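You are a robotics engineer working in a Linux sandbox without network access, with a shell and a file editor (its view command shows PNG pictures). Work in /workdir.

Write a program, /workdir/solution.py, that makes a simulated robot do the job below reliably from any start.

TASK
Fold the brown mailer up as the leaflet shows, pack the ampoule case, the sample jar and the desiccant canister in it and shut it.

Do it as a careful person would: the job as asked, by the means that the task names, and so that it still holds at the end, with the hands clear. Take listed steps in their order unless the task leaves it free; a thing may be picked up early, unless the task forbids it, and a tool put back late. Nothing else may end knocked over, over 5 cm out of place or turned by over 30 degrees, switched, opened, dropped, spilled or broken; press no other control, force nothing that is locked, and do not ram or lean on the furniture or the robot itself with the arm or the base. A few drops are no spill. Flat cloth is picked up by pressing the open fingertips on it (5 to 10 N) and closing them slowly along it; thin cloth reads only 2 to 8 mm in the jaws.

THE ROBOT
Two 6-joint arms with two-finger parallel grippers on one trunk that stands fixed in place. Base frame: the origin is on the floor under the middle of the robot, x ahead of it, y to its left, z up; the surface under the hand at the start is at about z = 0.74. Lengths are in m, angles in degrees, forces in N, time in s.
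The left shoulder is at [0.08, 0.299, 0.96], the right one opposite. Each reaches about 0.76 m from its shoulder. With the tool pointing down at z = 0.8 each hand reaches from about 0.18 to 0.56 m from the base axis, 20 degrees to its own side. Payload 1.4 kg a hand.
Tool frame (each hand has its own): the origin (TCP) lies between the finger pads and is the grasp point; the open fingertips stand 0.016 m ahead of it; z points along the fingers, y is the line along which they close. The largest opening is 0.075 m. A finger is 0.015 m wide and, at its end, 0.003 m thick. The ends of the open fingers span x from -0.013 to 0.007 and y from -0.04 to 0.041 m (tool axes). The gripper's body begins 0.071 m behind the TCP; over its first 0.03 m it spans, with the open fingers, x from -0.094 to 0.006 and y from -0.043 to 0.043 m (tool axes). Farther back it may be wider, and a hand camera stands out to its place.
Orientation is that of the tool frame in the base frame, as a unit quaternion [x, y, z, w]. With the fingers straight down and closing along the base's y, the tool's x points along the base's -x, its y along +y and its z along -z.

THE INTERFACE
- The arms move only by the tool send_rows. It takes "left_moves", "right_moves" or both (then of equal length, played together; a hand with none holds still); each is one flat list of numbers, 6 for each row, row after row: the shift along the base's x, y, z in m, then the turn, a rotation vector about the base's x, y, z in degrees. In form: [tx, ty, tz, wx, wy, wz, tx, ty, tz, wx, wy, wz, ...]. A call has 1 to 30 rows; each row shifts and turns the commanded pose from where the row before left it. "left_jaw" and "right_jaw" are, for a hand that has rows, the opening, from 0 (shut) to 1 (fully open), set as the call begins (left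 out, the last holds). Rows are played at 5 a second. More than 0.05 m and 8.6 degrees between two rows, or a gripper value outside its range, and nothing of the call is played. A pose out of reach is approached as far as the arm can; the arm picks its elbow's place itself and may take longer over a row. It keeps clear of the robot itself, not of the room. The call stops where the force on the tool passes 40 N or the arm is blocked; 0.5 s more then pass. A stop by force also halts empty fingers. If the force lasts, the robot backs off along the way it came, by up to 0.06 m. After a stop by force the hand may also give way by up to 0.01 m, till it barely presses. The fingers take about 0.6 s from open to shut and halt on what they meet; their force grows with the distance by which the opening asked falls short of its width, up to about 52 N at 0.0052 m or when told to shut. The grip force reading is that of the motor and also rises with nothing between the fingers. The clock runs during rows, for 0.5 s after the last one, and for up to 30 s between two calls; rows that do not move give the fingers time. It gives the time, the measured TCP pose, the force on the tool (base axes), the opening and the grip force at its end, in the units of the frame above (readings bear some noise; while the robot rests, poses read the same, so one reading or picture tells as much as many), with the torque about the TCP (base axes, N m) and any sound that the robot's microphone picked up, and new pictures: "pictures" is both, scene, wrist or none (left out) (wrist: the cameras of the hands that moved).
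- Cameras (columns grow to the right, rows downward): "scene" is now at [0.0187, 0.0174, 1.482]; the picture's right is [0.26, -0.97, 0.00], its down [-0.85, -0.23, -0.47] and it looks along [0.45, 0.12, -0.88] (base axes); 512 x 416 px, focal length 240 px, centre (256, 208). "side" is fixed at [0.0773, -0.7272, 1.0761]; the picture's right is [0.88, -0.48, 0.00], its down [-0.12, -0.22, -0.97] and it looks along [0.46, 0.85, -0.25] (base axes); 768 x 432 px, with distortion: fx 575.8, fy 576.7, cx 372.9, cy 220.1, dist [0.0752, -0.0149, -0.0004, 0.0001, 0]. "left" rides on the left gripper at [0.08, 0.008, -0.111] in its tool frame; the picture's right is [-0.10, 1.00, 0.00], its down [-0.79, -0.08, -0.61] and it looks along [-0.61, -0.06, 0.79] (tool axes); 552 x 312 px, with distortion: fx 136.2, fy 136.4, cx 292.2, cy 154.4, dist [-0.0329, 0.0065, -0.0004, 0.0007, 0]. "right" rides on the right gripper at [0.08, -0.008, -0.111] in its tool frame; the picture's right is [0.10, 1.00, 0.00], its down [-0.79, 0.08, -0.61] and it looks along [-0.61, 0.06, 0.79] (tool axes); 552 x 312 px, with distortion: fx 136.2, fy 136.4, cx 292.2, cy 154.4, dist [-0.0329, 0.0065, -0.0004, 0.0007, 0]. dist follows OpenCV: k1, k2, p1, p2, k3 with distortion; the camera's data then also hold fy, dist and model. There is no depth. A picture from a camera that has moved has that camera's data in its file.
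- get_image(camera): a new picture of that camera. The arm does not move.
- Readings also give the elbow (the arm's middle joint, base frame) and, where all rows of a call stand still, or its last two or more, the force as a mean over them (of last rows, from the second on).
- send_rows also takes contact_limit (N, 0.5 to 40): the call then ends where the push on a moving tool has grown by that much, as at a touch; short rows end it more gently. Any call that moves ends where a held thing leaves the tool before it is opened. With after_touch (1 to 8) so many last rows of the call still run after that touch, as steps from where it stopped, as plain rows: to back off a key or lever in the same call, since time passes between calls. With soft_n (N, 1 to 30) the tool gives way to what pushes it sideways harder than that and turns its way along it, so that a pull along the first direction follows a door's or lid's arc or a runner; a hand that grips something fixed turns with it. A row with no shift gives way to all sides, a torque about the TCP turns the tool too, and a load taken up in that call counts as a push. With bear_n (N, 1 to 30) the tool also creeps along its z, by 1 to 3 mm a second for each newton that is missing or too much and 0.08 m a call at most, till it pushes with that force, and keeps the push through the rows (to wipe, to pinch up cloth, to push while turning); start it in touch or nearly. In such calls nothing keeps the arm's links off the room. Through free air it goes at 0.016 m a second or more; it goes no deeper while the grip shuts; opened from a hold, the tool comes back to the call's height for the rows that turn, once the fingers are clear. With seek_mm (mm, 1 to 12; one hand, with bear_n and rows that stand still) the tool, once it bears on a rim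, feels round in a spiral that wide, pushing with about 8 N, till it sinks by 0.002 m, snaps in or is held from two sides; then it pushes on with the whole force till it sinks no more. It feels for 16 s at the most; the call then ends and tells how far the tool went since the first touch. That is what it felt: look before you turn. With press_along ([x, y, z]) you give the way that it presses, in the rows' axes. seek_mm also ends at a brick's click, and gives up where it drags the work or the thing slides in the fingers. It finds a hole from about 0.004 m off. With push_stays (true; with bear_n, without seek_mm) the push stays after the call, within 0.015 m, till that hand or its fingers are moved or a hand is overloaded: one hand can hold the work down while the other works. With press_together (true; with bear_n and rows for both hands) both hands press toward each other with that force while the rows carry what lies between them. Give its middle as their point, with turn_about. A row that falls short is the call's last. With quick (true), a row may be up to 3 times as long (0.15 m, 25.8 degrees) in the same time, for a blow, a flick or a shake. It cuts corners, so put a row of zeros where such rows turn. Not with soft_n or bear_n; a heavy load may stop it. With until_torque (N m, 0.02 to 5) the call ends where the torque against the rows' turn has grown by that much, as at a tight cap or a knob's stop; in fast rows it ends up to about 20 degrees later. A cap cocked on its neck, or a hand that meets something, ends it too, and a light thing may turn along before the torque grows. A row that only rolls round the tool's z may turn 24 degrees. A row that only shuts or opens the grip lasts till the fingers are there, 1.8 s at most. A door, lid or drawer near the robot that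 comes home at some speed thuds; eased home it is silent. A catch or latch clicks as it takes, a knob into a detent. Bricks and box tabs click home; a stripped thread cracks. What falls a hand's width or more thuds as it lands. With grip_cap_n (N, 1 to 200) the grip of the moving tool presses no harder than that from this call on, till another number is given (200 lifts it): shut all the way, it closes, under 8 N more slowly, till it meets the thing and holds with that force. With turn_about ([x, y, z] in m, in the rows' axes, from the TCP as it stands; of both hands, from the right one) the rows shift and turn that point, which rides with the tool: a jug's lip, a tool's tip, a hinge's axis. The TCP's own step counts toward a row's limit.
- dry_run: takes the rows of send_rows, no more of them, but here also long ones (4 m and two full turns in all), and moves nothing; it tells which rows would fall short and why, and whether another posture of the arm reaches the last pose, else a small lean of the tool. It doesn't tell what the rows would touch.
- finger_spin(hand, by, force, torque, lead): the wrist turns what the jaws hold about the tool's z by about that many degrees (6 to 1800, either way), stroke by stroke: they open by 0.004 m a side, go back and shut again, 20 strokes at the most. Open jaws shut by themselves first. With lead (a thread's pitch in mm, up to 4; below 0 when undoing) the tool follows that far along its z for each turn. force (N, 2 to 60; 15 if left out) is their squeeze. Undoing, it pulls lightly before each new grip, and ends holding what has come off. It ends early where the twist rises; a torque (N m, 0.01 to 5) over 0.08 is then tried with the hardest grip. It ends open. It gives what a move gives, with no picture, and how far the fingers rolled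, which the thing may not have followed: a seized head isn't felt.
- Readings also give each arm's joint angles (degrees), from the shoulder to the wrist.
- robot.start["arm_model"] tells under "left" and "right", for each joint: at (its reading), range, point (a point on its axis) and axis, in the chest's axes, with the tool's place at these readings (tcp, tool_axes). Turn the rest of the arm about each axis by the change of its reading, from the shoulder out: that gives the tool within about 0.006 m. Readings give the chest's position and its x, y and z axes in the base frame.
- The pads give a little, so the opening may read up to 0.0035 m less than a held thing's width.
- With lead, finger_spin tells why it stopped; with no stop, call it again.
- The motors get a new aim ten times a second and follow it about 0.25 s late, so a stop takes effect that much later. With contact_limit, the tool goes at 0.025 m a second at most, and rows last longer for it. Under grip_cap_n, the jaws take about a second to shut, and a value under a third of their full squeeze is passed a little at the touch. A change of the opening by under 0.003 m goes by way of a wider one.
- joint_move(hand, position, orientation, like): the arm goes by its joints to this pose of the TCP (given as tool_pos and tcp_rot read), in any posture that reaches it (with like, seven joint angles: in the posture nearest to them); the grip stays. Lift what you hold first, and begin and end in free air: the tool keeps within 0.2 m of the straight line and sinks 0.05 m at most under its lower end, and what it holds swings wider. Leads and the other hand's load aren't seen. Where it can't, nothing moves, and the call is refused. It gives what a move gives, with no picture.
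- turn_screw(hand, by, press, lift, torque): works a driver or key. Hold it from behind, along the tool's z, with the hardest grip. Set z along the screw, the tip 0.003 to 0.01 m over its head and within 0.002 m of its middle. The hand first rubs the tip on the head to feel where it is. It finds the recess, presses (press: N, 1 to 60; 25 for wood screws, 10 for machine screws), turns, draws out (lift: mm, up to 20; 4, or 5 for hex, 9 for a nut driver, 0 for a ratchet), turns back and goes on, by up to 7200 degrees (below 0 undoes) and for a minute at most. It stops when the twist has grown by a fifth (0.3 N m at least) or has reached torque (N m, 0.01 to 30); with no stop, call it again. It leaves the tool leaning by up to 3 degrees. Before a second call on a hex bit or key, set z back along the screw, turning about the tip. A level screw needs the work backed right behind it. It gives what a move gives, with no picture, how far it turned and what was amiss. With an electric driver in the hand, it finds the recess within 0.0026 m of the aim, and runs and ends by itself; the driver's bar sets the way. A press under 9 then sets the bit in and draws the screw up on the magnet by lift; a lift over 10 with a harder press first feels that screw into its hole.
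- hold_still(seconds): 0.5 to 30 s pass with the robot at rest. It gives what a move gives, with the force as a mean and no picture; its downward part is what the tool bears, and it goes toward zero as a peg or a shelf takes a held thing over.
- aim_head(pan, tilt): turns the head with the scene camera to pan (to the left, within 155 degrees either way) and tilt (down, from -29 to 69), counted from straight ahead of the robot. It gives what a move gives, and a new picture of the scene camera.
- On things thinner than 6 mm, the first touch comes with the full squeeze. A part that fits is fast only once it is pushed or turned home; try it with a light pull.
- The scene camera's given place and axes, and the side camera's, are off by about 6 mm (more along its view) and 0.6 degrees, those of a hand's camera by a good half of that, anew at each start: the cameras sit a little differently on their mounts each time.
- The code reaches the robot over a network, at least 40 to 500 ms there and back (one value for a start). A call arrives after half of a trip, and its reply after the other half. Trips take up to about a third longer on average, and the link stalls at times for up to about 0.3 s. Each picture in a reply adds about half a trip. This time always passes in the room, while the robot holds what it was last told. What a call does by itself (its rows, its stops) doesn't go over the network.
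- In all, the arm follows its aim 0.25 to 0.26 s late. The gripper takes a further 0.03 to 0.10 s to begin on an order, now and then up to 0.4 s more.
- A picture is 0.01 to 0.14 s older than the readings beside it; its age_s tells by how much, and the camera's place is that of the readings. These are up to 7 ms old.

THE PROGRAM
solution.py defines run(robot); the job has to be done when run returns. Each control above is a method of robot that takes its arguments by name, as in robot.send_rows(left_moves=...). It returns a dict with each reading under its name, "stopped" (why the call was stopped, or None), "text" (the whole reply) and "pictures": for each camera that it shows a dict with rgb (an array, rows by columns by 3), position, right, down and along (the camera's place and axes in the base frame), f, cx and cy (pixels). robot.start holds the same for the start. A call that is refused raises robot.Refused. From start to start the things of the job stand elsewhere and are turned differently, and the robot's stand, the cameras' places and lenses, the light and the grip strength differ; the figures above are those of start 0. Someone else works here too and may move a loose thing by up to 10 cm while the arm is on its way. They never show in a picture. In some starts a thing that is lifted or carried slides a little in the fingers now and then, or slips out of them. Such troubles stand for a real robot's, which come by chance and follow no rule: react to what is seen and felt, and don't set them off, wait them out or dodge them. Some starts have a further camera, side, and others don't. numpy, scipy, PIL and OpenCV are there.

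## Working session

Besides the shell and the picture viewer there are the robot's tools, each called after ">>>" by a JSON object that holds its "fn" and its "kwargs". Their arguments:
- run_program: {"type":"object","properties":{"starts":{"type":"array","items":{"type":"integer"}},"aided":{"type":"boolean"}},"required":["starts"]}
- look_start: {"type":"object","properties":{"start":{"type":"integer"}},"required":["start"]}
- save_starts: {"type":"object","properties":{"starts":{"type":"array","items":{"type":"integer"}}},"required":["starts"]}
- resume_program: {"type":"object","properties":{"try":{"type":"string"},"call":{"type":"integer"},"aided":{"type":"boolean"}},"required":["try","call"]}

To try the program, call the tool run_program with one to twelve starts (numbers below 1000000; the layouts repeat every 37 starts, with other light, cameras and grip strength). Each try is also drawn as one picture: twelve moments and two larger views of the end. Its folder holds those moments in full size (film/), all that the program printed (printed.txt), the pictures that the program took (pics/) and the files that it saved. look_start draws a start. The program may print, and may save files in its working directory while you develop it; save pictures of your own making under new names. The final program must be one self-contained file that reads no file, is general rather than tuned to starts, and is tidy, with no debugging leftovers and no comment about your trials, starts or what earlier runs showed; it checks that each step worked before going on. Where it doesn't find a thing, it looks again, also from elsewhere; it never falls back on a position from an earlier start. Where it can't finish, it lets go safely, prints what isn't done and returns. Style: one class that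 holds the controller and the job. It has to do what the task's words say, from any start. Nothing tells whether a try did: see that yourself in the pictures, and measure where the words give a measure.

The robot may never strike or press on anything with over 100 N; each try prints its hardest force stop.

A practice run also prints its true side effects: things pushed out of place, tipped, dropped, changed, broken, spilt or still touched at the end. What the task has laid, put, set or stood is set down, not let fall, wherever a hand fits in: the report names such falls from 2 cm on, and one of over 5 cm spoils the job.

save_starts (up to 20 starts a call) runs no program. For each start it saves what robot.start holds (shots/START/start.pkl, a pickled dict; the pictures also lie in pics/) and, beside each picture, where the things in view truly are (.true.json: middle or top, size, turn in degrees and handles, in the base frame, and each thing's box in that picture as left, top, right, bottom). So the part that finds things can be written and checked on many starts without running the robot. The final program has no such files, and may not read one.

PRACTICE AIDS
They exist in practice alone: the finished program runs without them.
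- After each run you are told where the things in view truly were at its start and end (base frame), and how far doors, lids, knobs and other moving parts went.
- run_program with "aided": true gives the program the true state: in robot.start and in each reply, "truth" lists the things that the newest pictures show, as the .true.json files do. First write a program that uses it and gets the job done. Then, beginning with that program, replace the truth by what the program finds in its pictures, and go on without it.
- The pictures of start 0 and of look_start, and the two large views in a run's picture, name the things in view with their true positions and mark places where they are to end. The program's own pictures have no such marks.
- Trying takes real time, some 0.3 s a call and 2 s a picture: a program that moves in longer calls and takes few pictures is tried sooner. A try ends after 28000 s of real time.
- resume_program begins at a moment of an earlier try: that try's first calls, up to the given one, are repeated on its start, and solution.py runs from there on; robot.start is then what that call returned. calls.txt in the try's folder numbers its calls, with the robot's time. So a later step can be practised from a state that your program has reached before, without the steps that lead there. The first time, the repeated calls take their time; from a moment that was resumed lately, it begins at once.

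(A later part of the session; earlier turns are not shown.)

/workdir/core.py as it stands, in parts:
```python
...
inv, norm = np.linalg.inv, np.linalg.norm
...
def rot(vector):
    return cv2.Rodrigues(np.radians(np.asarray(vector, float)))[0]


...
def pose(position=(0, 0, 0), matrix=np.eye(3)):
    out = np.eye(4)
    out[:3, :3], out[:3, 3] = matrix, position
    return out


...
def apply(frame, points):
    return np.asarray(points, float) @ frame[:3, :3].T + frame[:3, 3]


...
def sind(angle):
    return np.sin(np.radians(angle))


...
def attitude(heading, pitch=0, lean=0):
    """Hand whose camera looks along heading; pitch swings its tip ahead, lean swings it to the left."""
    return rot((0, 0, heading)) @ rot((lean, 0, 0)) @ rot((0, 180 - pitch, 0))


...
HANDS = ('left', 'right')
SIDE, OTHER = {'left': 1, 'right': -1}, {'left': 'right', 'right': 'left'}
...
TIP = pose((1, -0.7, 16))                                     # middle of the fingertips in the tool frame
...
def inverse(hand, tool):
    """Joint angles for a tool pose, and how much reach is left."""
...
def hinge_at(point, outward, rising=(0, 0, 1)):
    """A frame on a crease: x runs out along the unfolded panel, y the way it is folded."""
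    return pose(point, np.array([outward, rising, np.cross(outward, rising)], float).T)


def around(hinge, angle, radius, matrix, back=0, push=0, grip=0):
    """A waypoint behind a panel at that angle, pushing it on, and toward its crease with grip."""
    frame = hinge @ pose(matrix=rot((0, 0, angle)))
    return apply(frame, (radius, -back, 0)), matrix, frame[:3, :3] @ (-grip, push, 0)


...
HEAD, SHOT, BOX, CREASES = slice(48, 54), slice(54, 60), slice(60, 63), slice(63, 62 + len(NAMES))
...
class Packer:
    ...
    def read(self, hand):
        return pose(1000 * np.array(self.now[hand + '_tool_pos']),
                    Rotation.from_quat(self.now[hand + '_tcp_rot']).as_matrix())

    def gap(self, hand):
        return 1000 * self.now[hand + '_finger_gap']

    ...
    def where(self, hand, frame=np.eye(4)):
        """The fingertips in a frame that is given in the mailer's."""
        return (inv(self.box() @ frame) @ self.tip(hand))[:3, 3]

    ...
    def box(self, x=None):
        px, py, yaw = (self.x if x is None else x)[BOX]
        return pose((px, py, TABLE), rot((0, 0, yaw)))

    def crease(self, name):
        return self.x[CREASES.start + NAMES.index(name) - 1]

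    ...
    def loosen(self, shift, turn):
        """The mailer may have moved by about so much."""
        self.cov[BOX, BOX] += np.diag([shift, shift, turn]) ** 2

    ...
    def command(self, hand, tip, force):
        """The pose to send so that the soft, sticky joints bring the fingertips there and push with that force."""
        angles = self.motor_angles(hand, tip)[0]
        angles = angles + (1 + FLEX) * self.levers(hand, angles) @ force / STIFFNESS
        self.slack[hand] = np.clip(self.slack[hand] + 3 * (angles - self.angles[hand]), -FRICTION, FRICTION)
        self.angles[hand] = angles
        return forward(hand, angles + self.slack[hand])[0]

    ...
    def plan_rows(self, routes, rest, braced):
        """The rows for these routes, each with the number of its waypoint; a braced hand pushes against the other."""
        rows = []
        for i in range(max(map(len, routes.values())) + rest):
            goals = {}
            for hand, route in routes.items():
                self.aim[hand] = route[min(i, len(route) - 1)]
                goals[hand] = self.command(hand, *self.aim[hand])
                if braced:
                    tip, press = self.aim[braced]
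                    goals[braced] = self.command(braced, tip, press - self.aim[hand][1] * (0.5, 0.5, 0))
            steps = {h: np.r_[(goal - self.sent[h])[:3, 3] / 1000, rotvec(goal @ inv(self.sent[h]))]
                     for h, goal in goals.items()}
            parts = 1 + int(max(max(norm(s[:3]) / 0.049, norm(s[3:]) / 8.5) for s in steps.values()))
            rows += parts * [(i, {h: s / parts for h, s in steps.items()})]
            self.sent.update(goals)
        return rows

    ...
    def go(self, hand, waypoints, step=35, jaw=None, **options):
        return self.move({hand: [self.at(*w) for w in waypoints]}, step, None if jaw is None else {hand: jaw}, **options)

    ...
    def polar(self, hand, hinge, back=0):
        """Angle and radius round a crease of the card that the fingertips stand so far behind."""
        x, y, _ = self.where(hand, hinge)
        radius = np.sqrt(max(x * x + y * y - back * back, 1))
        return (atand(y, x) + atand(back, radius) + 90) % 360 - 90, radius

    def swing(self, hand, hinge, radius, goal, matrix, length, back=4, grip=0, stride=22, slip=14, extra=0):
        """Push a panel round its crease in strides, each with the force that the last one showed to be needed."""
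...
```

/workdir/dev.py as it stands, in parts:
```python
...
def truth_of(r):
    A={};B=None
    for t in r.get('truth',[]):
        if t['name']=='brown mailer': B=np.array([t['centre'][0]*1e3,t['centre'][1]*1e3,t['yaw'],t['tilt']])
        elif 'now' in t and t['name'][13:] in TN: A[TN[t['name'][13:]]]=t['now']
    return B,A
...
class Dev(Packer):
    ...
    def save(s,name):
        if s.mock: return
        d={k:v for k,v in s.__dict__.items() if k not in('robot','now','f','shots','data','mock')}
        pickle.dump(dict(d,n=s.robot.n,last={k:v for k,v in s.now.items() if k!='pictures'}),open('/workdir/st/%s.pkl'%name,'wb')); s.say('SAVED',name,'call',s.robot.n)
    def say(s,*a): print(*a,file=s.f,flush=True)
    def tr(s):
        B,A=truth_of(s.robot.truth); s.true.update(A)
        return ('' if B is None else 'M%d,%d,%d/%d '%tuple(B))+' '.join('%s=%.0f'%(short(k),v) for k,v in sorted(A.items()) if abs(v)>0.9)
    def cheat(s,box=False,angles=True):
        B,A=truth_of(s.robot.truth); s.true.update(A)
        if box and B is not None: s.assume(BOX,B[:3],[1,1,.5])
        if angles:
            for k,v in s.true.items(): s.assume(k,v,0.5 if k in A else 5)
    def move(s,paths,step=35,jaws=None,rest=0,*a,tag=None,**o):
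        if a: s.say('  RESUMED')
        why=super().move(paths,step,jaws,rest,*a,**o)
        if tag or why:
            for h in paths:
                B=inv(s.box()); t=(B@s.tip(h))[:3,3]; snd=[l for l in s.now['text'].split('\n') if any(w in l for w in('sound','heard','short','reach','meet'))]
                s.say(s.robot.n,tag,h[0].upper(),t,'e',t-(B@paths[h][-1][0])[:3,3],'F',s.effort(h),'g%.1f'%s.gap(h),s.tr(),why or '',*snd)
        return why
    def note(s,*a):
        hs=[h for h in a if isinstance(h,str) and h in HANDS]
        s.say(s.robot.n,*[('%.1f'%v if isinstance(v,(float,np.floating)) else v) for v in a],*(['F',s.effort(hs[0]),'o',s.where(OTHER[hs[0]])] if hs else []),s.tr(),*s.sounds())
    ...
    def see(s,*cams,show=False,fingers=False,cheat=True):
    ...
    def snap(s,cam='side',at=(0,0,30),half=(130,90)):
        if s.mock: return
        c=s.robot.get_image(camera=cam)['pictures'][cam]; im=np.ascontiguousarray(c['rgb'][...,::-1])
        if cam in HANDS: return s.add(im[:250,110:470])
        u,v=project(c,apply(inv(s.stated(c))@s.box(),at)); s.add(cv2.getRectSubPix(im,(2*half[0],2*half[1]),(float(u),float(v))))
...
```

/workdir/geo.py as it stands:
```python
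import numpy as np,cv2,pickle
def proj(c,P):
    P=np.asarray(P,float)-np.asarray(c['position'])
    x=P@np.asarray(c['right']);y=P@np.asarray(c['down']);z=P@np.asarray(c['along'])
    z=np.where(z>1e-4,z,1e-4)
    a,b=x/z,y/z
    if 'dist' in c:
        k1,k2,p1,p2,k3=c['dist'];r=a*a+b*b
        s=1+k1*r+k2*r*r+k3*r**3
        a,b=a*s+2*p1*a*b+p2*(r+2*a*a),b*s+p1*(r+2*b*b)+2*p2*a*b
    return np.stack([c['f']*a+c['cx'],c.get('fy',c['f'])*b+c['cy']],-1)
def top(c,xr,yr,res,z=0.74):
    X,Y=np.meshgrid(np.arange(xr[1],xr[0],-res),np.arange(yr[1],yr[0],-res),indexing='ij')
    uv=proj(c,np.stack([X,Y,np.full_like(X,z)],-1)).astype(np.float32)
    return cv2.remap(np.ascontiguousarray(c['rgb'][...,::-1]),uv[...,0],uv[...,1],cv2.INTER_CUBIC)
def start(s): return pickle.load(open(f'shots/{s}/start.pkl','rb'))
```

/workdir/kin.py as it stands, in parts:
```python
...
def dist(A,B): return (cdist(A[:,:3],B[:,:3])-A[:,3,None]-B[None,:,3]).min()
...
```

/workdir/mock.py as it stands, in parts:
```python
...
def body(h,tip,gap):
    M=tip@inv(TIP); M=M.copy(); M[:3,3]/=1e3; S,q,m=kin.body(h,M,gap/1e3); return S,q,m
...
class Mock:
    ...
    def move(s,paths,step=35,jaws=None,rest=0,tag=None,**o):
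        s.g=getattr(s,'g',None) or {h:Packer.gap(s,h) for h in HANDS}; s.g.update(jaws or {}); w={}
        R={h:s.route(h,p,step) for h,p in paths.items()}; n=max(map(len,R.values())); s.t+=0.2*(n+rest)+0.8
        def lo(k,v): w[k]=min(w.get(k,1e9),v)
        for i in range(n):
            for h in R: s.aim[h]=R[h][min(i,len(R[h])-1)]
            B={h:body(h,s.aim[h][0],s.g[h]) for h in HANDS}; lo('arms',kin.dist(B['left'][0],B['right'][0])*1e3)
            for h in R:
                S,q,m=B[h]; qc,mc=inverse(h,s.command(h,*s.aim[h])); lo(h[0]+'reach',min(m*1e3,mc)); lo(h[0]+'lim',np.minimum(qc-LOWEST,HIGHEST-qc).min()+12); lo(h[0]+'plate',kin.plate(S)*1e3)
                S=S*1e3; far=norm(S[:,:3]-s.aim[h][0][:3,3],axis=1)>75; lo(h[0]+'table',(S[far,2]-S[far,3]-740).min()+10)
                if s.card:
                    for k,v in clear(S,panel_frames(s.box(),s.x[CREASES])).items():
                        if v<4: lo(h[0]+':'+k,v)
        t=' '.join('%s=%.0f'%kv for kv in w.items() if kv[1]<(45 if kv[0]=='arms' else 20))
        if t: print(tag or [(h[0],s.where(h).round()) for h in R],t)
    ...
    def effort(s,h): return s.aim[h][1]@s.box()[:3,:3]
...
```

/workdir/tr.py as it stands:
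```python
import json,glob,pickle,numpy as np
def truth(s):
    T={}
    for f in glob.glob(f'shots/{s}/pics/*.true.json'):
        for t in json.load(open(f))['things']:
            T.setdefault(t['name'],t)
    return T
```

```bash
cd /workdir
cp exp.py expA.py
cat > exp.py <<'E'
from dev import *
STATE='/workdir/st/a0.pkl'
U=30
A=lambda lean,pitch=0,head=0:attitude(180+head,pitch,lean)
def lift(P,h,hinge,r,lean,gap,top,push,grip):
    R=A(-lean); off=R[:,1]*np.sign(R[2,1])*gap/2
    hinge=pose(off)@hinge@pose((0,-1.5+3*sind(lean),0)); out=lambda d,z,f=0,dn=0:(apply(hinge,(r+d,z,0)),R,hinge[:3,:3]@(-f,-dn,0))
    P.go(h,[out(7,8),out(6,0,0,1.5),out(2,0,0,1.5),out(-1,0,2,2),out(-1,0,grip,2)],jaw=gap,step=10,braced=OTHER[h])
    z0=P.where(h,hinge)
    P.go(h,[out(-1,1,grip,0)]+[around(hinge,a,r-1,R,0,push*min(1,a/14),grip) for a in(4,8,top)],braced=OTHER[h])
    a,rr=P.polar(h,hinge); t=truth_of(P.now)[1].get('front',0); F=P.effort(h)
    P.go(h,[around(hinge,top,r-1,R,0,push,grip)],braced=OTHER[h],rest=2)
    a2,rr2=P.polar(h,hinge); t2=truth_of(P.now)[1].get('front',0)
    P.say('lean',lean,'grip',grip,z0[:2],'tip %.1f r %.1f true %.1f | tip %.1f true %.1f'%(a,rr-r,t,a2,t2),F,P.tr())
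    P.go(h,[around(hinge,a2,rr2,R),out(0,8),out(10,8)] if t2<3 else [around(hinge,6,r,R,0,0,grip/2),out(3,2),out(10,8)],braced=OTHER[h])
    if not P.mock: P.cheat(box=False); B=truth_of(P.now)[0]; P.x[BOX][1]+=B[1]-P.y0; P.y0=B[1]
def main(P):
    Rr=A(45); P.y0=98
    P.go('right',[((U,18,4.5),A(35)),((U,12,20),Rr),((U,12,12),Rr),((U,12,5),Rr),((U,12,5),Rr,(0,0,-20))],step=15,tag='press')
    H=hinge_at((U,-54,1.5),(0,-1,0))
    for k in range(2):
      for lean,grip in((8,10),(8,6),(16,10),(16,6),(28,10),(28,6)):
        lift(P,'left',H,57,lean,40,12,3,grip)
E
python mock.py 36
```

```text
time 84
```

>>> {"fn": "resume_program", "kwargs": {"try": "015_start36", "call": 5, "aided": true}}

```text
start 36: the program ran to its end; ended at 86 s after 49 calls; force stops 0; side effects: sample box is still touched; picture: runs/024_start36/film.png
truly, at the start (base frame, m): brown mailer middle [0.416, 0.098, 0.741], turned -179.0 degrees; ampoule case middle [0.468, -0.249, 0.749], turned -117.0 degrees; brown mailer inside top [0.416, 0.094, 0.743], turned -179.0 degrees; sample jar middle [0.409, 0.336, 0.752], turned 157.0 degrees; desiccant canister middle [0.53, 0.244, 0.748], turned 15.0 degrees; brown mailer right lid wing middle [0.314, -0.068, 0.741], turned to 0.0 degrees (shut 90.0, open 0.0); brown mailer lid middle [0.417, -0.067, 0.741], turned to -0.0 degrees (shut 90.0, open 0.0); brown mailer tuck flap middle [0.418, -0.144, 0.741], turned to -0.0 degrees (shut 90.0, open 0.0); brown mailer right back ear middle [0.303, 0.015, 0.741], turned to 0.0 degrees (shut 90.0, open 0.0); brown mailer back wall middle [0.416, 0.015, 0.741], turned to -0.0 degrees (shut 90.0, open 0.0); brown mailer right front ear middle [0.301, 0.178, 0.741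], turned to -0.0 degrees (shut 90.0, open 0.0); brown mailer right outer wall middle [0.293, 0.097, 0.741], turned to -0.0 degrees (shut 90.0, open 0.0); brown mailer right wall top middle [0.261, 0.096, 0.741], turned to -0.0 degrees (shut 90.0, open 0.0); brown mailer right inner wall middle [0.229, 0.096, 0.741], turned to -0.0 degrees (shut 90.0, open 0.0); brown mailer left lid wing middle [0.52, -0.066, 0.741], turned to 0.0 degrees (shut 90.0, open 0.0); brown mailer front wall middle [0.415, 0.18, 0.741], turned to 0.0 degrees (shut 90.0, open 0.0)
truly, at the end (base frame, m): brown mailer middle [0.415, 0.098, 0.741], turned -179.0 degrees; ampoule case middle [0.468, -0.249, 0.749], turned -117.0 degrees; brown mailer inside top [0.415, 0.094, 0.743], turned -179.0 degrees; sample jar middle [0.409, 0.336, 0.752], turned 157.0 degrees; desiccant canister middle [0.53, 0.244, 0.748], turned 15.0 degrees; brown mailer front wall middle [0.414, 0.181, 0.742], turned to 0.9 degrees (shut 90.0, open 0.0); brown mailer back wall middle [0.416, 0.015, 0.742], turned to 0.0 degrees (shut 90.0, open 0.0); brown mailer right front ear middle [0.301, 0.179, 0.742], turned to 0.0 degrees (shut 90.0, open 0.0); brown mailer right outer wall middle [0.292, 0.097, 0.742], turned to 0.0 degrees (shut 90.0, open 0.0); brown mailer right back ear middle [0.302, 0.016, 0.742], turned to 0.0 degrees (shut 90.0, open 0.0); brown mailer right wall top middle [0.26, 0.097, 0.742], turned to -0.0 degrees (shut 90.0, open 0.0); brown mailer lid middle [0.416, -0.066, 0.742], turned to 0.0 degrees (shut 90.0, open 0.0); brown mailer left front ear middle [0.528, 0.181, 0.742], turned to 0.0 degrees (shut 90.0, open 0.0); brown mailer left outer wall middle [0.537, 0.1, 0.741], turned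 to 0.0 degrees (shut 90.0, open 0.0); brown mailer left back ear middle [0.529, 0.018, 0.742], turned to 0.0 degrees (shut 90.0, open 0.0); brown mailer right inner wall middle [0.228, 0.097, 0.742], turned to -0.0 degrees (shut 90.0, open 0.0)
truly, parts that move: brown mailer right lid wing turns from 90 (shut) to 0 (open) degrees: 0 at the start, 0 to 0 on the way, 0 at the end; brown mailer lid turns from 90 (shut) to 0 (open) degrees: -0 at the start, -0 to 0.1 on the way, 0 at the end; brown mailer tuck flap turns from 90 (shut) to 0 (open) degrees: -0 at the start, -0 to -0 on the way, -0 at the end; brown mailer right back ear turns from 90 (shut) to 0 (open) degrees: 0 at the start, 0 to 0 on the way, 0 at the end; brown mailer back wall turns from 90 (shut) to 0 (open) degrees: -0 at the start, -0 to 0.1 on the way, 0 at the end; brown mailer right front ear turns from 90 (shut) to 0 (open) degrees: -0 at the start, -0 to -0 on the way, 0 at the end; brown mailer right outer wall turns from 90 (shut) to 0 (open) degrees: -0 at the start, -0 to -0 on the way, 0 at the end; brown mailer right wall top turns from 90 (shut) to 0 (open) degrees: -0 at the start, -0 to -0 on the way, -0 at the end
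```

```bash
cd /workdir && cat v/last.txt
```

```text
6 press R [36.2 10.8  4. ] e [ 6.2 -1.2 -1. ] F [ -0.    0.4 -22.6] g0.0 M415,98,-179/0  
lean 8 grip 10 [56.3 -0.4] tip 8.8 r -0.2 true 9.3 | tip 46.9 true 0.0 [-0.3 10.6  1.7] M415,98,-179/0 
lean 8 grip 6 [55.8 -0.2] tip 32.9 r -21.4 true 0.1 | tip 35.8 true 0.1 [-1.2  0.9  0.8] M415,98,-179/0 
lean 16 grip 10 [56.2 -0.8] tip 8.6 r -0.4 true 10.0 | tip 55.3 true 0.0 [ 0.1 10.4  2.4] M415,98,-179/0 
lean 16 grip 6 [56.1 -1. ] tip 34.0 r -20.0 true 1.2 | tip 38.0 true 1.2 [-0.2  0.4  1.2] M415,98,-179/0 front=1
lean 28 grip 10 [56.3 -1.2] tip 54.3 r -24.3 true 0.0 | tip 57.8 true 0.0 [-1.  -0.1  0.7] M415,98,-179/0 
lean 28 grip 6 [56.5 -1.2] tip 35.3 r -19.5 true 1.1 | tip 39.1 true 1.1 [-0.1 -1.   2.4] M415,98,-179/0 front=1
lean 8 grip 10 [56.4  0. ] tip 9.9 r -0.1 true 11.2 | tip 10.4 true 11.9 [ 0.1 10.5  2.2] M415,98,-179/0 front=12
lean 8 grip 6 [56.3  0. ] tip 34.2 r -21.8 true 0.1 | tip 37.9 true 0.1 [-1.1  0.6  0.7] M415,98,-179/0 
lean 16 grip 10 [56.5 -1.2] tip 13.8 r -5.3 true -0.0 | tip 55.8 true 0.0 [-0.  9.  1.] M415,98,-179/0 
lean 16 grip 6 [56.8  0. ] tip 38.1 r -21.6 true 1.2 | tip 39.8 true 1.2 [-0.3 -0.1  0.2] M415,98,-179/0 front=1
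lean 28 grip 10 [56.6 -1.3] tip 40.2 r -25.3 true 0.0 | tip 50.3 true 0.0 [-1.1  0.7  3. ] M415,98,-179/0 
lean 28 grip 6 [56.5 -0.8] tip 35.6 r -20.1 true 0.9 | tip 39.2 true 0.9 [-0.3 -1.1  1.8] M415,98,-179/0 
```

```bash
cd /workdir && python - <<'E'
s=open('exp.py').read()
s=s.replace("""      for lean,grip in((8,10),(8,6),(16,10),(16,6),(28,10),(28,6)):
        lift(P,'left',H,57,lean,40,12,3,grip)""","""      for lean,grip,gap in((8,15,40),(0,15,0),(8,20,40),(0,20,0),(16,15,40),(-6,15,0)):
        lift(P,'left',H,57,lean,gap,12,3,grip)""")
s=s.replace("pose((0,-1.5+3*sind(lean),0))","pose((0 if gap else 3,-1.5+3*abs(sind(lean)),0))")
s=s.replace("P.say('lean',lean,","P.say('lean',lean,'gap',gap,").replace("| tip %.1f true %.1f'%(a,rr-r,t,a2,t2),F,","| tip %.1f true %.1f'%(a,rr-r,t,a2,t2),F,P.where('right'),")
open('exp.py','w').write(s)
s=open('core.py').read()
s=s.replace("(0.5, 0.5, 0)","(0.6, 0.6, 0)")
open('core.py','w').write(s)
E
python mock.py 36
```

```text
time 95
```

>>> {"fn": "resume_program", "kwargs": {"try": "015_start36", "call": 5, "aided": true}}

```text
start 36: the program ran to its end; ended at 103 s after 57 calls; force stops 0; side effects: sample box front is still touched; picture: runs/025_start36/film.png
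truly, at the start (base frame, m): brown mailer middle [0.416, 0.098, 0.741], turned -179.0 degrees; ampoule case middle [0.468, -0.249, 0.749], turned -117.0 degrees; brown mailer inside top [0.416, 0.094, 0.743], turned -179.0 degrees; sample jar middle [0.409, 0.336, 0.752], turned 157.0 degrees; desiccant canister middle [0.53, 0.244, 0.748], turned 15.0 degrees; brown mailer right lid wing middle [0.314, -0.068, 0.741], turned to 0.0 degrees (shut 90.0, open 0.0); brown mailer lid middle [0.417, -0.067, 0.741], turned to -0.0 degrees (shut 90.0, open 0.0); brown mailer tuck flap middle [0.418, -0.144, 0.741], turned to -0.0 degrees (shut 90.0, open 0.0); brown mailer right back ear middle [0.303, 0.015, 0.741], turned to 0.0 degrees (shut 90.0, open 0.0); brown mailer back wall middle [0.416, 0.015, 0.741], turned to -0.0 degrees (shut 90.0, open 0.0); brown mailer right front ear middle [0.301, 0.178, 0.741], turned to -0.0 degrees (shut 90.0, open 0.0); brown mailer right outer wall middle [0.293, 0.097, 0.741], turned to -0.0 degrees (shut 90.0, open 0.0); brown mailer right wall top middle [0.261, 0.096, 0.741], turned to -0.0 degrees (shut 90.0, open 0.0); brown mailer right inner wall middle [0.229, 0.096, 0.741], turned to -0.0 degrees (shut 90.0, open 0.0); brown mailer left lid wing middle [0.52, -0.066, 0.741], turned to 0.0 degrees (shut 90.0, open 0.0); brown mailer front wall middle [0.415, 0.18, 0.741], turned to 0.0 degrees (shut 90.0, open 0.0)
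truly, at the end (base frame, m): brown mailer middle [0.415, 0.004, 0.742], turned 179.0 degrees; ampoule case middle [0.483, -0.285, 0.749], turned -153.0 degrees; brown mailer inside top [0.415, 0.0, 0.743], turned 179.0 degrees; sample jar middle [0.409, 0.336, 0.752], turned 157.0 degrees; desiccant canister middle [0.53, 0.244, 0.748], turned 15.0 degrees; brown mailer front wall middle [0.416, 0.086, 0.741], turned to 0.0 degrees (shut 90.0, open 0.0); brown mailer right front ear middle [0.302, 0.087, 0.742], turned to 0.8 degrees (shut 90.0, open 0.0); brown mailer right outer wall middle [0.292, 0.006, 0.742], turned to 0.3 degrees (shut 90.0, open 0.0); brown mailer right wall top middle [0.26, 0.006, 0.742], turned to -0.1 degrees (shut 90.0, open 0.0); brown mailer left front ear middle [0.53, 0.083, 0.742], turned to 0.5 degrees (shut 90.0, open 0.0); brown mailer back wall middle [0.413, -0.079, 0.742], turned to -0.0 degrees (shut 90.0, open 0.0); brown mailer left outer wall middle [0.537, 0.002, 0.742], turned to 0.2 degrees (shut 90.0, open 0.0); brown mailer right inner wall middle [0.228, 0.007, 0.742], turned to -0.0 degrees (shut 90.0, open 0.0); brown mailer right back ear middle [0.3, -0.076, 0.742], turned to 0.2 degrees (shut 90.0, open 0.0); brown mailer left wall top middle [0.57, 0.001, 0.742], turned to -0.1 degrees (shut 90.0, open 0.0); brown mailer left back ear middle [0.527, -0.08, 0.742], turned to 0.3 degrees (shut 90.0, open 0.0)
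truly, parts that move: brown mailer right lid wing turns from 90 (shut) to 0 (open) degrees: 0 at the start, 0 to 0 on the way, 0 at the end; brown mailer lid turns from 90 (shut) to 0 (open) degrees: -0 at the start, -0.1 to -0 on the way, -0.1 at the end; brown mailer tuck flap turns from 90 (shut) to 0 (open) degrees: -0 at the start, -0 to -0 on the way, -0 at the end; brown mailer right back ear turns from 90 (shut) to 0 (open) degrees: 0 at the start, 0 to 0.3 on the way, 0.2 at the end; brown mailer back wall turns from 90 (shut) to 0 (open) degrees: -0 at the start, -0.1 to 0.1 on the way, -0 at the end; brown mailer right front ear turns from 90 (shut) to 0 (open) degrees: -0 at the start, -0 to 0.8 on the way, 0.8 at the end; brown mailer right outer wall turns from 90 (shut) to 0 (open) degrees: -0 at the start, -0 to 0.6 on the way, 0.3 at the end; brown mailer right wall top turns from 90 (shut) to 0 (open) degrees: -0 at the start, -0.1 to -0 on the way, -0.1 at the end
```

```bash
cd /workdir && cat v/last.txt
```

```text
6 press R [35.6 10.3  4.1] e [ 5.6 -1.7 -0.9] F [  0.1   1.4 -21.1] g0.0 M415,98,-179/0  
lean 8 gap 40 grip 15 [-1.7  9.4] tip 108.0 r -31.0 true 0.0 | tip 107.7 true 0.0 [-0.  -0.4  1.1] [ 47.9 -10.    6.7] M415,69,179/0 
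lean 0 gap 0 grip 15 [53.  -0.1] tip 10.4 r -6.8 true 9.3 | tip 11.8 true 10.3 [-0.  14.2  0.7] [ 48.4 -33.    6.7] M414,61,179/0 front=10
lean 8 gap 40 grip 20 [15.2  9.3] tip 67.3 r -36.2 true 0.3 | tip 71.1 true 0.3 [-0.2  9.2  1.3] [ 47.  -39.9   6.1] M414,42,179/0 
lean 0 gap 0 grip 20 [53.7  2. ] tip 9.8 r -3.0 true 9.3 | tip 12.3 true 11.6 [ 0.4 20.  -0.1] [ 46.6 -54.3   6.3] M413,37,179/0 front=12
lean 16 gap 40 grip 15 [56.9 -0.3] tip 7.6 r -0.1 true 9.1 | tip 8.9 true 10.3 [ 0.3 15.4  2.4] [ 46.7 -58.2   6.2] M413,36,179/0 front=10
lean -6 gap 0 grip 15 [57.7  2. ] tip 8.4 r 1.1 true 8.2 | tip 10.5 true 10.0 [ 0.2 16.   0.1] [ 46.9 -58.8   6.1] M413,35,179/0 front=10
lean 8 gap 40 grip 15 [58.3  1.7] tip 4.9 r 1.6 true 6.1 | tip 5.3 true 6.7 [ 0.4 15.7  2.6] [ 47.  -59.6   6.3] M413,35,179/0 front=7
lean 0 gap 0 grip 15 [57.9  0.3] tip 6.1 r 1.0 true 6.7 | tip 7.1 true 7.7 [ 0.7 15.8  1.8] [ 47.2 -58.9   6.2] M413,35,179/0 front=8
40 None L [  33.5 -130.5    2.2] e [  3.5 -40.3  -1. ] F [ 0.1 -1.2  0.3] g39.7 M413,31,179/0  stopped in row 10 (left hand): the arm was blocked (hand on something outside); the commanded pose is now the measured one
42 None L [  34.5 -126.5    3.8] e [  4.5 -37.5 -11.1] F [-0.  -0.5  0. ] g39.7 M414,29,179/0  stopped in row 4 (left hand): the arm was blocked (arm near the other arm); the commanded pose is now the measured one
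44 None L [ 26.1 -75.9  10.6] e [-3.9 13.1 -4.3] F [ 0.  -0.1  0. ] g39.7 M414,29,179/0  stopped in row 5 (left hand): the arm was blocked (hand on the other arm); the commanded pose is now the measured one
lean 8 gap 40 grip 20 [96.3 -1. ] tip 0.4 r 35.3 true 0.0 | tip 10.0 true 0.0 [-0.  -0.5  0. ] [ 41.5 -57.7   4.4] M414,29,179/0 
47 None L [  29.2 -100.3    3.6] e [-0.8 12.7  3.6] F [ 0.1 -0.   0. ] g0.0 M414,5,179/0  stopped in row 9 (left hand): the arm was blocked (arm near the other arm); the commanded pose is now the measured one
49 None L [ 23.1 -67.1   7.2] e [-6.9 44.7 -4.4] F [ 0.  0. -0.] g0.0 M414,5,179/0  stopped in row 4 (left hand): the arm was blocked (hand on the other arm); the commanded pose is now the measured one
50 None L [ 21.9 -62.4   9.6] e [-8.1 49.4 -2.1] F [0. 0. 0.] g0.0 M414,5,179/0  out of reach left hand out of reach, approached as far as the arm can: row 3 (row 3: the arm would meet the other arm; short by 0.011 m and 2.0 degrees)
lean 0 gap 0 grip 20 [43.3  3.6] tip 35.6 r -44.6 true -0.0 | tip 60.8 true -0.0 [ 0.  0. -0.] [ 45.1 -69.4   4.5] M414,5,179/0 
53 None L [ 22.8 -89.4  27.2] e [-7.2  1.4 20.9] F [ 0.1 -0.2 -0.4] g39.8 M415,4,179/0  stopped in row 10 (left hand): the arm was blocked (hand on the other arm); the commanded pose is now the measured one
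55 None L [ 24.7 -87.6  27.2] e [-5.3  1.9  9.3] F [ 0.3 -0.4  0. ] g39.8 M415,4,179/0  stopped in row 3 (left hand): the arm was blocked (hand on the other arm); the commanded pose is now the measured one
56 None L [ 23.9 -82.3  28.6] e [-6.1  7.2 10.6] F [0. 0. 0.] g39.3 M415,4,179/0  out of reach left hand out of reach, approached as far as the arm can: row 3 (row 3: the arm would meet the other arm; short by 0.009 m and 2.0 degrees)
lean 16 gap 40 grip 15 [54.6 20.9] tip 21.6 r -0.1 true 0.0 | tip 25.1 true 0.0 [ 0.3 -0.4  0. ] [ 36.9 -84.    4.8] M415,4,179/0 
57 None L [ 24.  -82.   28.5] e [-6.  19.8 14.1] F [0. 0. 0.] g39.3 M415,4,179/0  out of reach left hand out of reach, approached as far as the arm can: row 1 (row 1: the arm would meet the other arm; short by 0.003 m and 1.0 degrees) right hand out of reach, approached as far as the arm can: row 1 (row 1: the arm would meet the other arm; short by 0.026 m and 4.0 degrees)
58 None L [ 22.8 -74.9  21.5] e [-7.2 38.1 21.1] F [0. 0. 0.] g0.0 M415,4,179/0  out of reach left hand out of reach, approached as far as the arm can: row 8 (row 8: the arm would meet the other arm; short by 0.009 m and 2.0 degrees) right hand out of reach, approached as far as the arm can: row 8 (row 8: the arm would meet the other arm; short by 0.018 m and 3.0 degrees)
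60 None L [ 24.3 -79.   22.3] e [-5.7 32.7 10.3] F [ 0.1 -0.1  0.1] g0.0 M415,4,179/0  stopped in row 2 (left hand): the arm was blocked (hand on the other arm); the commanded pose is now the measured one
61 None L [ 23.8 -77.   22.1] e [-6.2 34.8 10.2] F [0. 0. 0.] g0.0 M415,4,179/0  out of reach left hand out of reach, approached as far as the arm can: row 1 (row 1: the arm would meet the other arm; short by 0.01 m and 2.0 degrees)
lean -6 gap 0 grip 15 [17.9 21.1] tip 44.9 r -25.9 true -0.0 | tip 47.5 true -0.0 [ 0.1 -0.1  0.1] [ 38.4 -87.3   3.6] M415,4,179/0 
```

```bash
cd /workdir
sed -i 's/(0.6, 0.6, 0)/(0.5, 0.5, 0)/' core.py
cat > exp.py <<'E'
from dev import *
STATE='/workdir/st/a0.pkl'
U=30
A=lambda lean,pitch=0,head=0:attitude(180+head,pitch,lean)
def lift(P,h,hinge,r,R,top,push,grip):
    hinge=hinge@pose((3,-1.5,0)); out=lambda d,z,f=0,dn=0:(apply(hinge,(r+d,z,0)),R,hinge[:3,:3]@(-f,-dn,0))
    for k in range(4):
        P.go(h,[out(7,14),out(6,4),out(6,0,0,1.5),out(2,0,0,1.5),out(-1,0,2,2),out(-1,0,grip,2)],jaw=0,step=10,tag='push',braced=OTHER[h])
        P.go(h,[out(-1,1,grip,0)]+[around(hinge,a*top,r-1,R,0,push*min(1,a*3),grip) for a in (.12,.3,.55,.8,1)],braced=OTHER[h],tag='lift')
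        a,rr=P.polar(h,hinge); P.say('   ',a,rr-r); ok=abs(rr-r)<12
        P.go(h,[around(hinge,a,rr,R,0,0,grip/2),around(hinge,a*.7,r-1,R,0,0,grip/2),around(hinge,a*.4,r-1,R,0,0,3),around(hinge,a*.3,r+2,R),out(12,25)] if ok else [around(hinge,a,r+13,R),out(12,30)],tag='off',braced=OTHER[h])
        if ok or P.mock: return
def press(P,h,p,R,f=18,z=3):
    z+=3*norm(R[:2,2]); P.go(h,[((*p,40),R),((*p,12),R),((*p,z),R),((*p,z),R,(0,0,-f))],step=25,jaw=0,tag='press')
def release(P,h,to,R=None):
    t=inv(P.box())@P.aim[h][0]; P.go(h,[(t[:3,3],t[:3,:3]),(t[:3,3]-30*t[:3,2],t[:3,:3])]+to,tag='free')
def main(P):
    Rr=A(55); Rl=A(-45)
    release(P,'right',[((U,280,50),A(0))])
    P.go('left',[((U,-72,70),A(-25))]); press(P,'left',(U,-72),A(-25),20)
    HF=hinge_at((U,-54,1.5),(0,-1,0)); HB=hinge_at((U,54,1.5),(0,1,0)); H0=hinge_at((U,-54,1.5),(0,1,0))
    lift(P,'right',hinge_at((U,112.2,1.5),(0,1,0)),155.8,A(0),32,1.2,9)
    under=[((U,284,14),Rr),((U,272,5),Rr),((U,250,6),Rr)]
    P.go('right',under,step=15,tag='under')
    P.go('right',[around(H0,a,r,Rr,4,.7) for a,r in((6,303),(15,303),(25,302),(35,300),(45,299),(55,298),(62,297))],step=45,tag='up')
    P.go('right',[around(H0,a,r,Rr,4,0) for a,r in((50,299),(38,301),(26,303),(14,305),(8,340))],step=45,tag='down')
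    release(P,'left',[((U,-130,40),Rl)])
    P.go('right',[((U,270,80),A(45)),((U,50,70),A(45))],pictures='wrist'); P.loosen(3,2); P.see('right',show=True)
    press(P,'right',(U,14),A(45))
    P.go('left',[((U,-122,14),Rl),((U,-112,6),Rl),around(HF,18,46,Rl,4)],step=15,tag='under')
    P.swing('left',HF,45,134,Rl,180)
    P.now=P.robot.hold_still(seconds=15); P.note('held')
    P.go('left',[around(HF,a,45,Rl,4,max(0,(a-80)/14)) for a in(110,90,70)]+[((U,-85,80),Rl)],braced='right',tag='back')
    release(P,'right',[((U,200,70),Rr),((U,290,60),Rr)])
    R=A(-3)
    P.go('left',[((U,-60,90),A(-20)),((U,-22,75),R)]); press(P,'left',(U,-22),R,15)
    P.save('a1')
    P.go('right',under,step=15,tag='under')
    P.go('right',[around(HB,a,r,Rr,4,1) for a,r in((8,195),(20,195),(35,197),(50,200),(65,200),(80,200),(92,198))],step=40,tag='up')
    P.go('right',[around(HB,a,r,Rr,4,0) for a,r in((75,198),(55,198),(35,198))]+[((U,228,60),Rr),((U,200,25),Rr),((U,150,14),Rr),((U,110,14),Rr),((U,92,16),Rr)],step=35,tag='in')
    P.swing('right',HB,43,138,Rr,180)
    P.snap(half=(160,110),at=(0,30,80))
    P.now=P.robot.hold_still(seconds=15); P.note('held')
    P.go('right',[around(HB,a,43,Rr,4,max(0,(a-80)/12)) for a in(110,90,70,50)]+[((U,150,30),Rr),((U,280,50),Rr)],braced='left',tag='back')
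    release(P,'left',[((U,-22,80),R)])
    P.save('a2')
    P.snap('scene',half=(80,55))
E
python - <<'E'
m=open('/workdir/mock.py').read()
m=m.replace("""            for h in R:
                S,q,m=B[h]; qc,mc=inverse(h,s.command(h,*s.aim[h]));""","""            s.cm=getattr(s,'cm',{h:s.sent[h] for h in HANDS})
            for h in R:
                s.cm[h]=s.command(h,*s.aim[h])
                if o.get('braced'): b=o['braced']; s.cm[b]=s.command(b,s.aim[b][0],s.aim[b][1]-s.aim[h][1]*(.5,.5,0))
            lo('cmd',kin.dist(*[body(h,s.cm[h]@TIP,s.g[h])[0] for h in HANDS])*1e3)
            for h in R:
                S,q,m=B[h]; qc,mc=inverse(h,s.cm[h]);""")
open('/workdir/mock.py','w').write(m)
E
python mock.py 36
python - <<'E'
# commanded clearance in the calls that were / were not blocked
import pickle,numpy as np,kin
from dev import *
from mock import body
for run,n0,st in(('025',5,'a0'),('022',33,None),('021',5,'a0')):
  L=pickle.load(open(f'/workdir/runs/{run}_start36/log.pkl','rb')); n=n0; P=Packer.__new__(Packer)
  if st: sent=pickle.load(open(f'/workdir/st/{st}.pkl','rb'))['sent']
  else: continue
  out=[]
  for name,k,r in L:
    n+=1
    if name!='send_rows': continue
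    P.now=r; N=max(len(v)//6 for a,v in k.items() if 'moves' in a); ds=[]
    for i in range(N):
        for h in HANDS:
            if h+'_moves' in k:
                d=np.array(k[h+'_moves'][6*i:6*i+6]); sent[h]=pose(sent[h][:3,3]+1e3*d[:3],rot(d[3:])@sent[h][:3,:3])
        ds.append(1e3*kin.dist(*[body(h,sent[h]@TIP,P.gap(h))[0] for h in HANDS]))
    dm=1e3*kin.dist(*[body(h,P.read(h)@TIP,P.gap(h))[0] for h in HANDS])
    bad=r['stopped'] or 'out of reach' in r['text']
    if min(ds)<12 or bad: out.append((n,round(min(ds)),round(dm),(r['stopped'] or '')[8:18]+(r['stopped'] or '')[50:70] if bad else '',np.round(ds[-12:]) if bad and n<45 else ''))
    if bad:
        for h in HANDS: sent[h]=P.read(h)
  print(run,*out[:16],sep='\n')
E
```

```text
[('r', array([30., 56., 45.]))] cmd=15
[('r', array([30., 40., 42.]))] cmd=11
[('r', array([30., 26., 34.]))] arms=36 cmd=15
time 72
025
(15, -12, -1, '', '')
(16, -6, -3, '', '')
(17, 1, -2, '', '')
(19, 1, 37, '', '')
(20, 0, 37, '', '')
(21, -1, 37, '', '')
(23, -2, 11, '', '')
(24, 3, 10, '', '')
(25, 12, 10, '', '')
(31, -12, 9, '', '')
(32, -6, 9, '', '')
(33, 4, 9, '', '')
(39, -20, 45, 'in row 10  (hand on something ', array([117., 110., 101., 103.,  98.,  72.,  39.,   9.,  -9., -20.]))
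(41, -27, 36, 'in row 4 ((arm near the other ', array([ 72.,  32.,  -9., -27., -26., -25., -23.]))
(43, -30, 1, 'in row 5 ((hand on the other a', array([ 69.,  39.,   8., -10., -30., -30., -30.]))
(46, -13, 19, 'in row 9 ((arm near the other ', '')
021
(53, -1, 27, '', '')
(55, 4, 23, '', '')
```

```bash
cd /workdir; ls; wc -l core.py dev.py exp.py mock.py; cat exp.py
```

```text
__pycache__
box.py
cal.pkl
core.py
dev.py
exp.py
expA.py
fit0.py
geo.py
id1.py
id2.py
id3.py
kin.py
lab.py
mock.py
out.txt
pics
plot.py
runs
s1.pkl
s2.pkl
s3.pkl
s4.pkl
shots
solution.py
st
start0
t1.py
t2.py
t3.py
t4.py
t5.py
t6.py
t7.py
tr.py
v
  533 core.py
   83 dev.py
   47 exp.py
   49 mock.py
  712 total
from dev import *
STATE='/workdir/st/a0.pkl'
U=30
A=lambda lean,pitch=0,head=0:attitude(180+head,pitch,lean)
def lift(P,h,hinge,r,R,top,push,grip):
    hinge=hinge@pose((3,-1.5,0)); out=lambda d,z,f=0,dn=0:(apply(hinge,(r+d,z,0)),R,hinge[:3,:3]@(-f,-dn,0))
    for k in range(4):
        P.go(h,[out(7,14),out(6,4),out(6,0,0,1.5),out(2,0,0,1.5),out(-1,0,2,2),out(-1,0,grip,2)],jaw=0,step=10,tag='push',braced=OTHER[h])
        P.go(h,[out(-1,1,grip,0)]+[around(hinge,a*top,r-1,R,0,push*min(1,a*3),grip) for a in (.12,.3,.55,.8,1)],braced=OTHER[h],tag='lift')
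        a,rr=P.polar(h,hinge); P.say('   ',a,rr-r); ok=abs(rr-r)<12
        P.go(h,[around(hinge,a,rr,R,0,0,grip/2),around(hinge,a*.7,r-1,R,0,0,grip/2),around(hinge,a*.4,r-1,R,0,0,3),around(hinge,a*.3,r+2,R),out(12,25)] if ok else [around(hinge,a,r+13,R),out(12,30)],tag='off',braced=OTHER[h])
        if ok or P.mock: return
def press(P,h,p,R,f=18,z=3):
    z+=3*norm(R[:2,2]); P.go(h,[((*p,40),R),((*p,12),R),((*p,z),R),((*p,z),R,(0,0,-f))],step=25,jaw=0,tag='press')
def release(P,h,to,R=None):
    t=inv(P.box())@P.aim[h][0]; P.go(h,[(t[:3,3],t[:3,:3]),(t[:3,3]-30*t[:3,2],t[:3,:3])]+to,tag='free')
def main(P):
    Rr=A(55); Rl=A(-45)
    release(P,'right',[((U,280,50),A(0))])
    P.go('left',[((U,-72,70),A(-25))]); press(P,'left',(U,-72),A(-25),20)
    HF=hinge_at((U,-54,1.5),(0,-1,0)); HB=hinge_at((U,54,1.5),(0,1,0)); H0=hinge_at((U,-54,1.5),(0,1,0))
    lift(P,'right',hinge_at((U,112.2,1.5),(0,1,0)),155.8,A(0),32,1.2,9)
    under=[((U,284,14),Rr),((U,272,5),Rr),((U,250,6),Rr)]
    P.go('right',under,step=15,tag='under')
    P.go('right',[around(H0,a,r,Rr,4,.7) for a,r in((6,303),(15,303),(25,302),(35,300),(45,299),(55,298),(62,297))],step=45,tag='up')
    P.go('right',[around(H0,a,r,Rr,4,0) for a,r in((50,299),(38,301),(26,303),(14,305),(8,340))],step=45,tag='down')
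    release(P,'left',[((U,-130,40),Rl)])
    P.go('right',[((U,270,80),A(45)),((U,50,70),A(45))],pictures='wrist'); P.loosen(3,2); P.see('right',show=True)
    press(P,'right',(U,14),A(45))
    P.go('left',[((U,-122,14),Rl),((U,-112,6),Rl),around(HF,18,46,Rl,4)],step=15,tag='under')
    P.swing('left',HF,45,134,Rl,180)
    P.now=P.robot.hold_still(seconds=15); P.note('held')
    P.go('left',[around(HF,a,45,Rl,4,max(0,(a-80)/14)) for a in(110,90,70)]+[((U,-85,80),Rl)],braced='right',tag='back')
    release(P,'right',[((U,200,70),Rr),((U,290,60),Rr)])
    R=A(-3)
    P.go('left',[((U,-60,90),A(-20)),((U,-22,75),R)]); press(P,'left',(U,-22),R,15)
    P.save('a1')
    P.go('right',under,step=15,tag='under')
    P.go('right',[around(HB,a,r,Rr,4,1) for a,r in((8,195),(20,195),(35,197),(50,200),(65,200),(80,200),(92,198))],step=40,tag='up')
    P.go('right',[around(HB,a,r,Rr,4,0) for a,r in((75,198),(55,198),(35,198))]+[((U,228,60),Rr),((U,200,25),Rr),((U,150,14),Rr),((U,110,14),Rr),((U,92,16),Rr)],step=35,tag='in')
    P.swing('right',HB,43,138,Rr,180)
    P.snap(half=(160,110),at=(0,30,80))
    P.now=P.robot.hold_still(seconds=15); P.note('held')
    P.go('right',[around(HB,a,43,Rr,4,max(0,(a-80)/12)) for a in(110,90,70,50)]+[((U,150,30),Rr),((U,280,50),Rr)],braced='left',tag='back')
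    release(P,'left',[((U,-22,80),R)])
    P.save('a2')
    P.snap('scene',half=(80,55))
```

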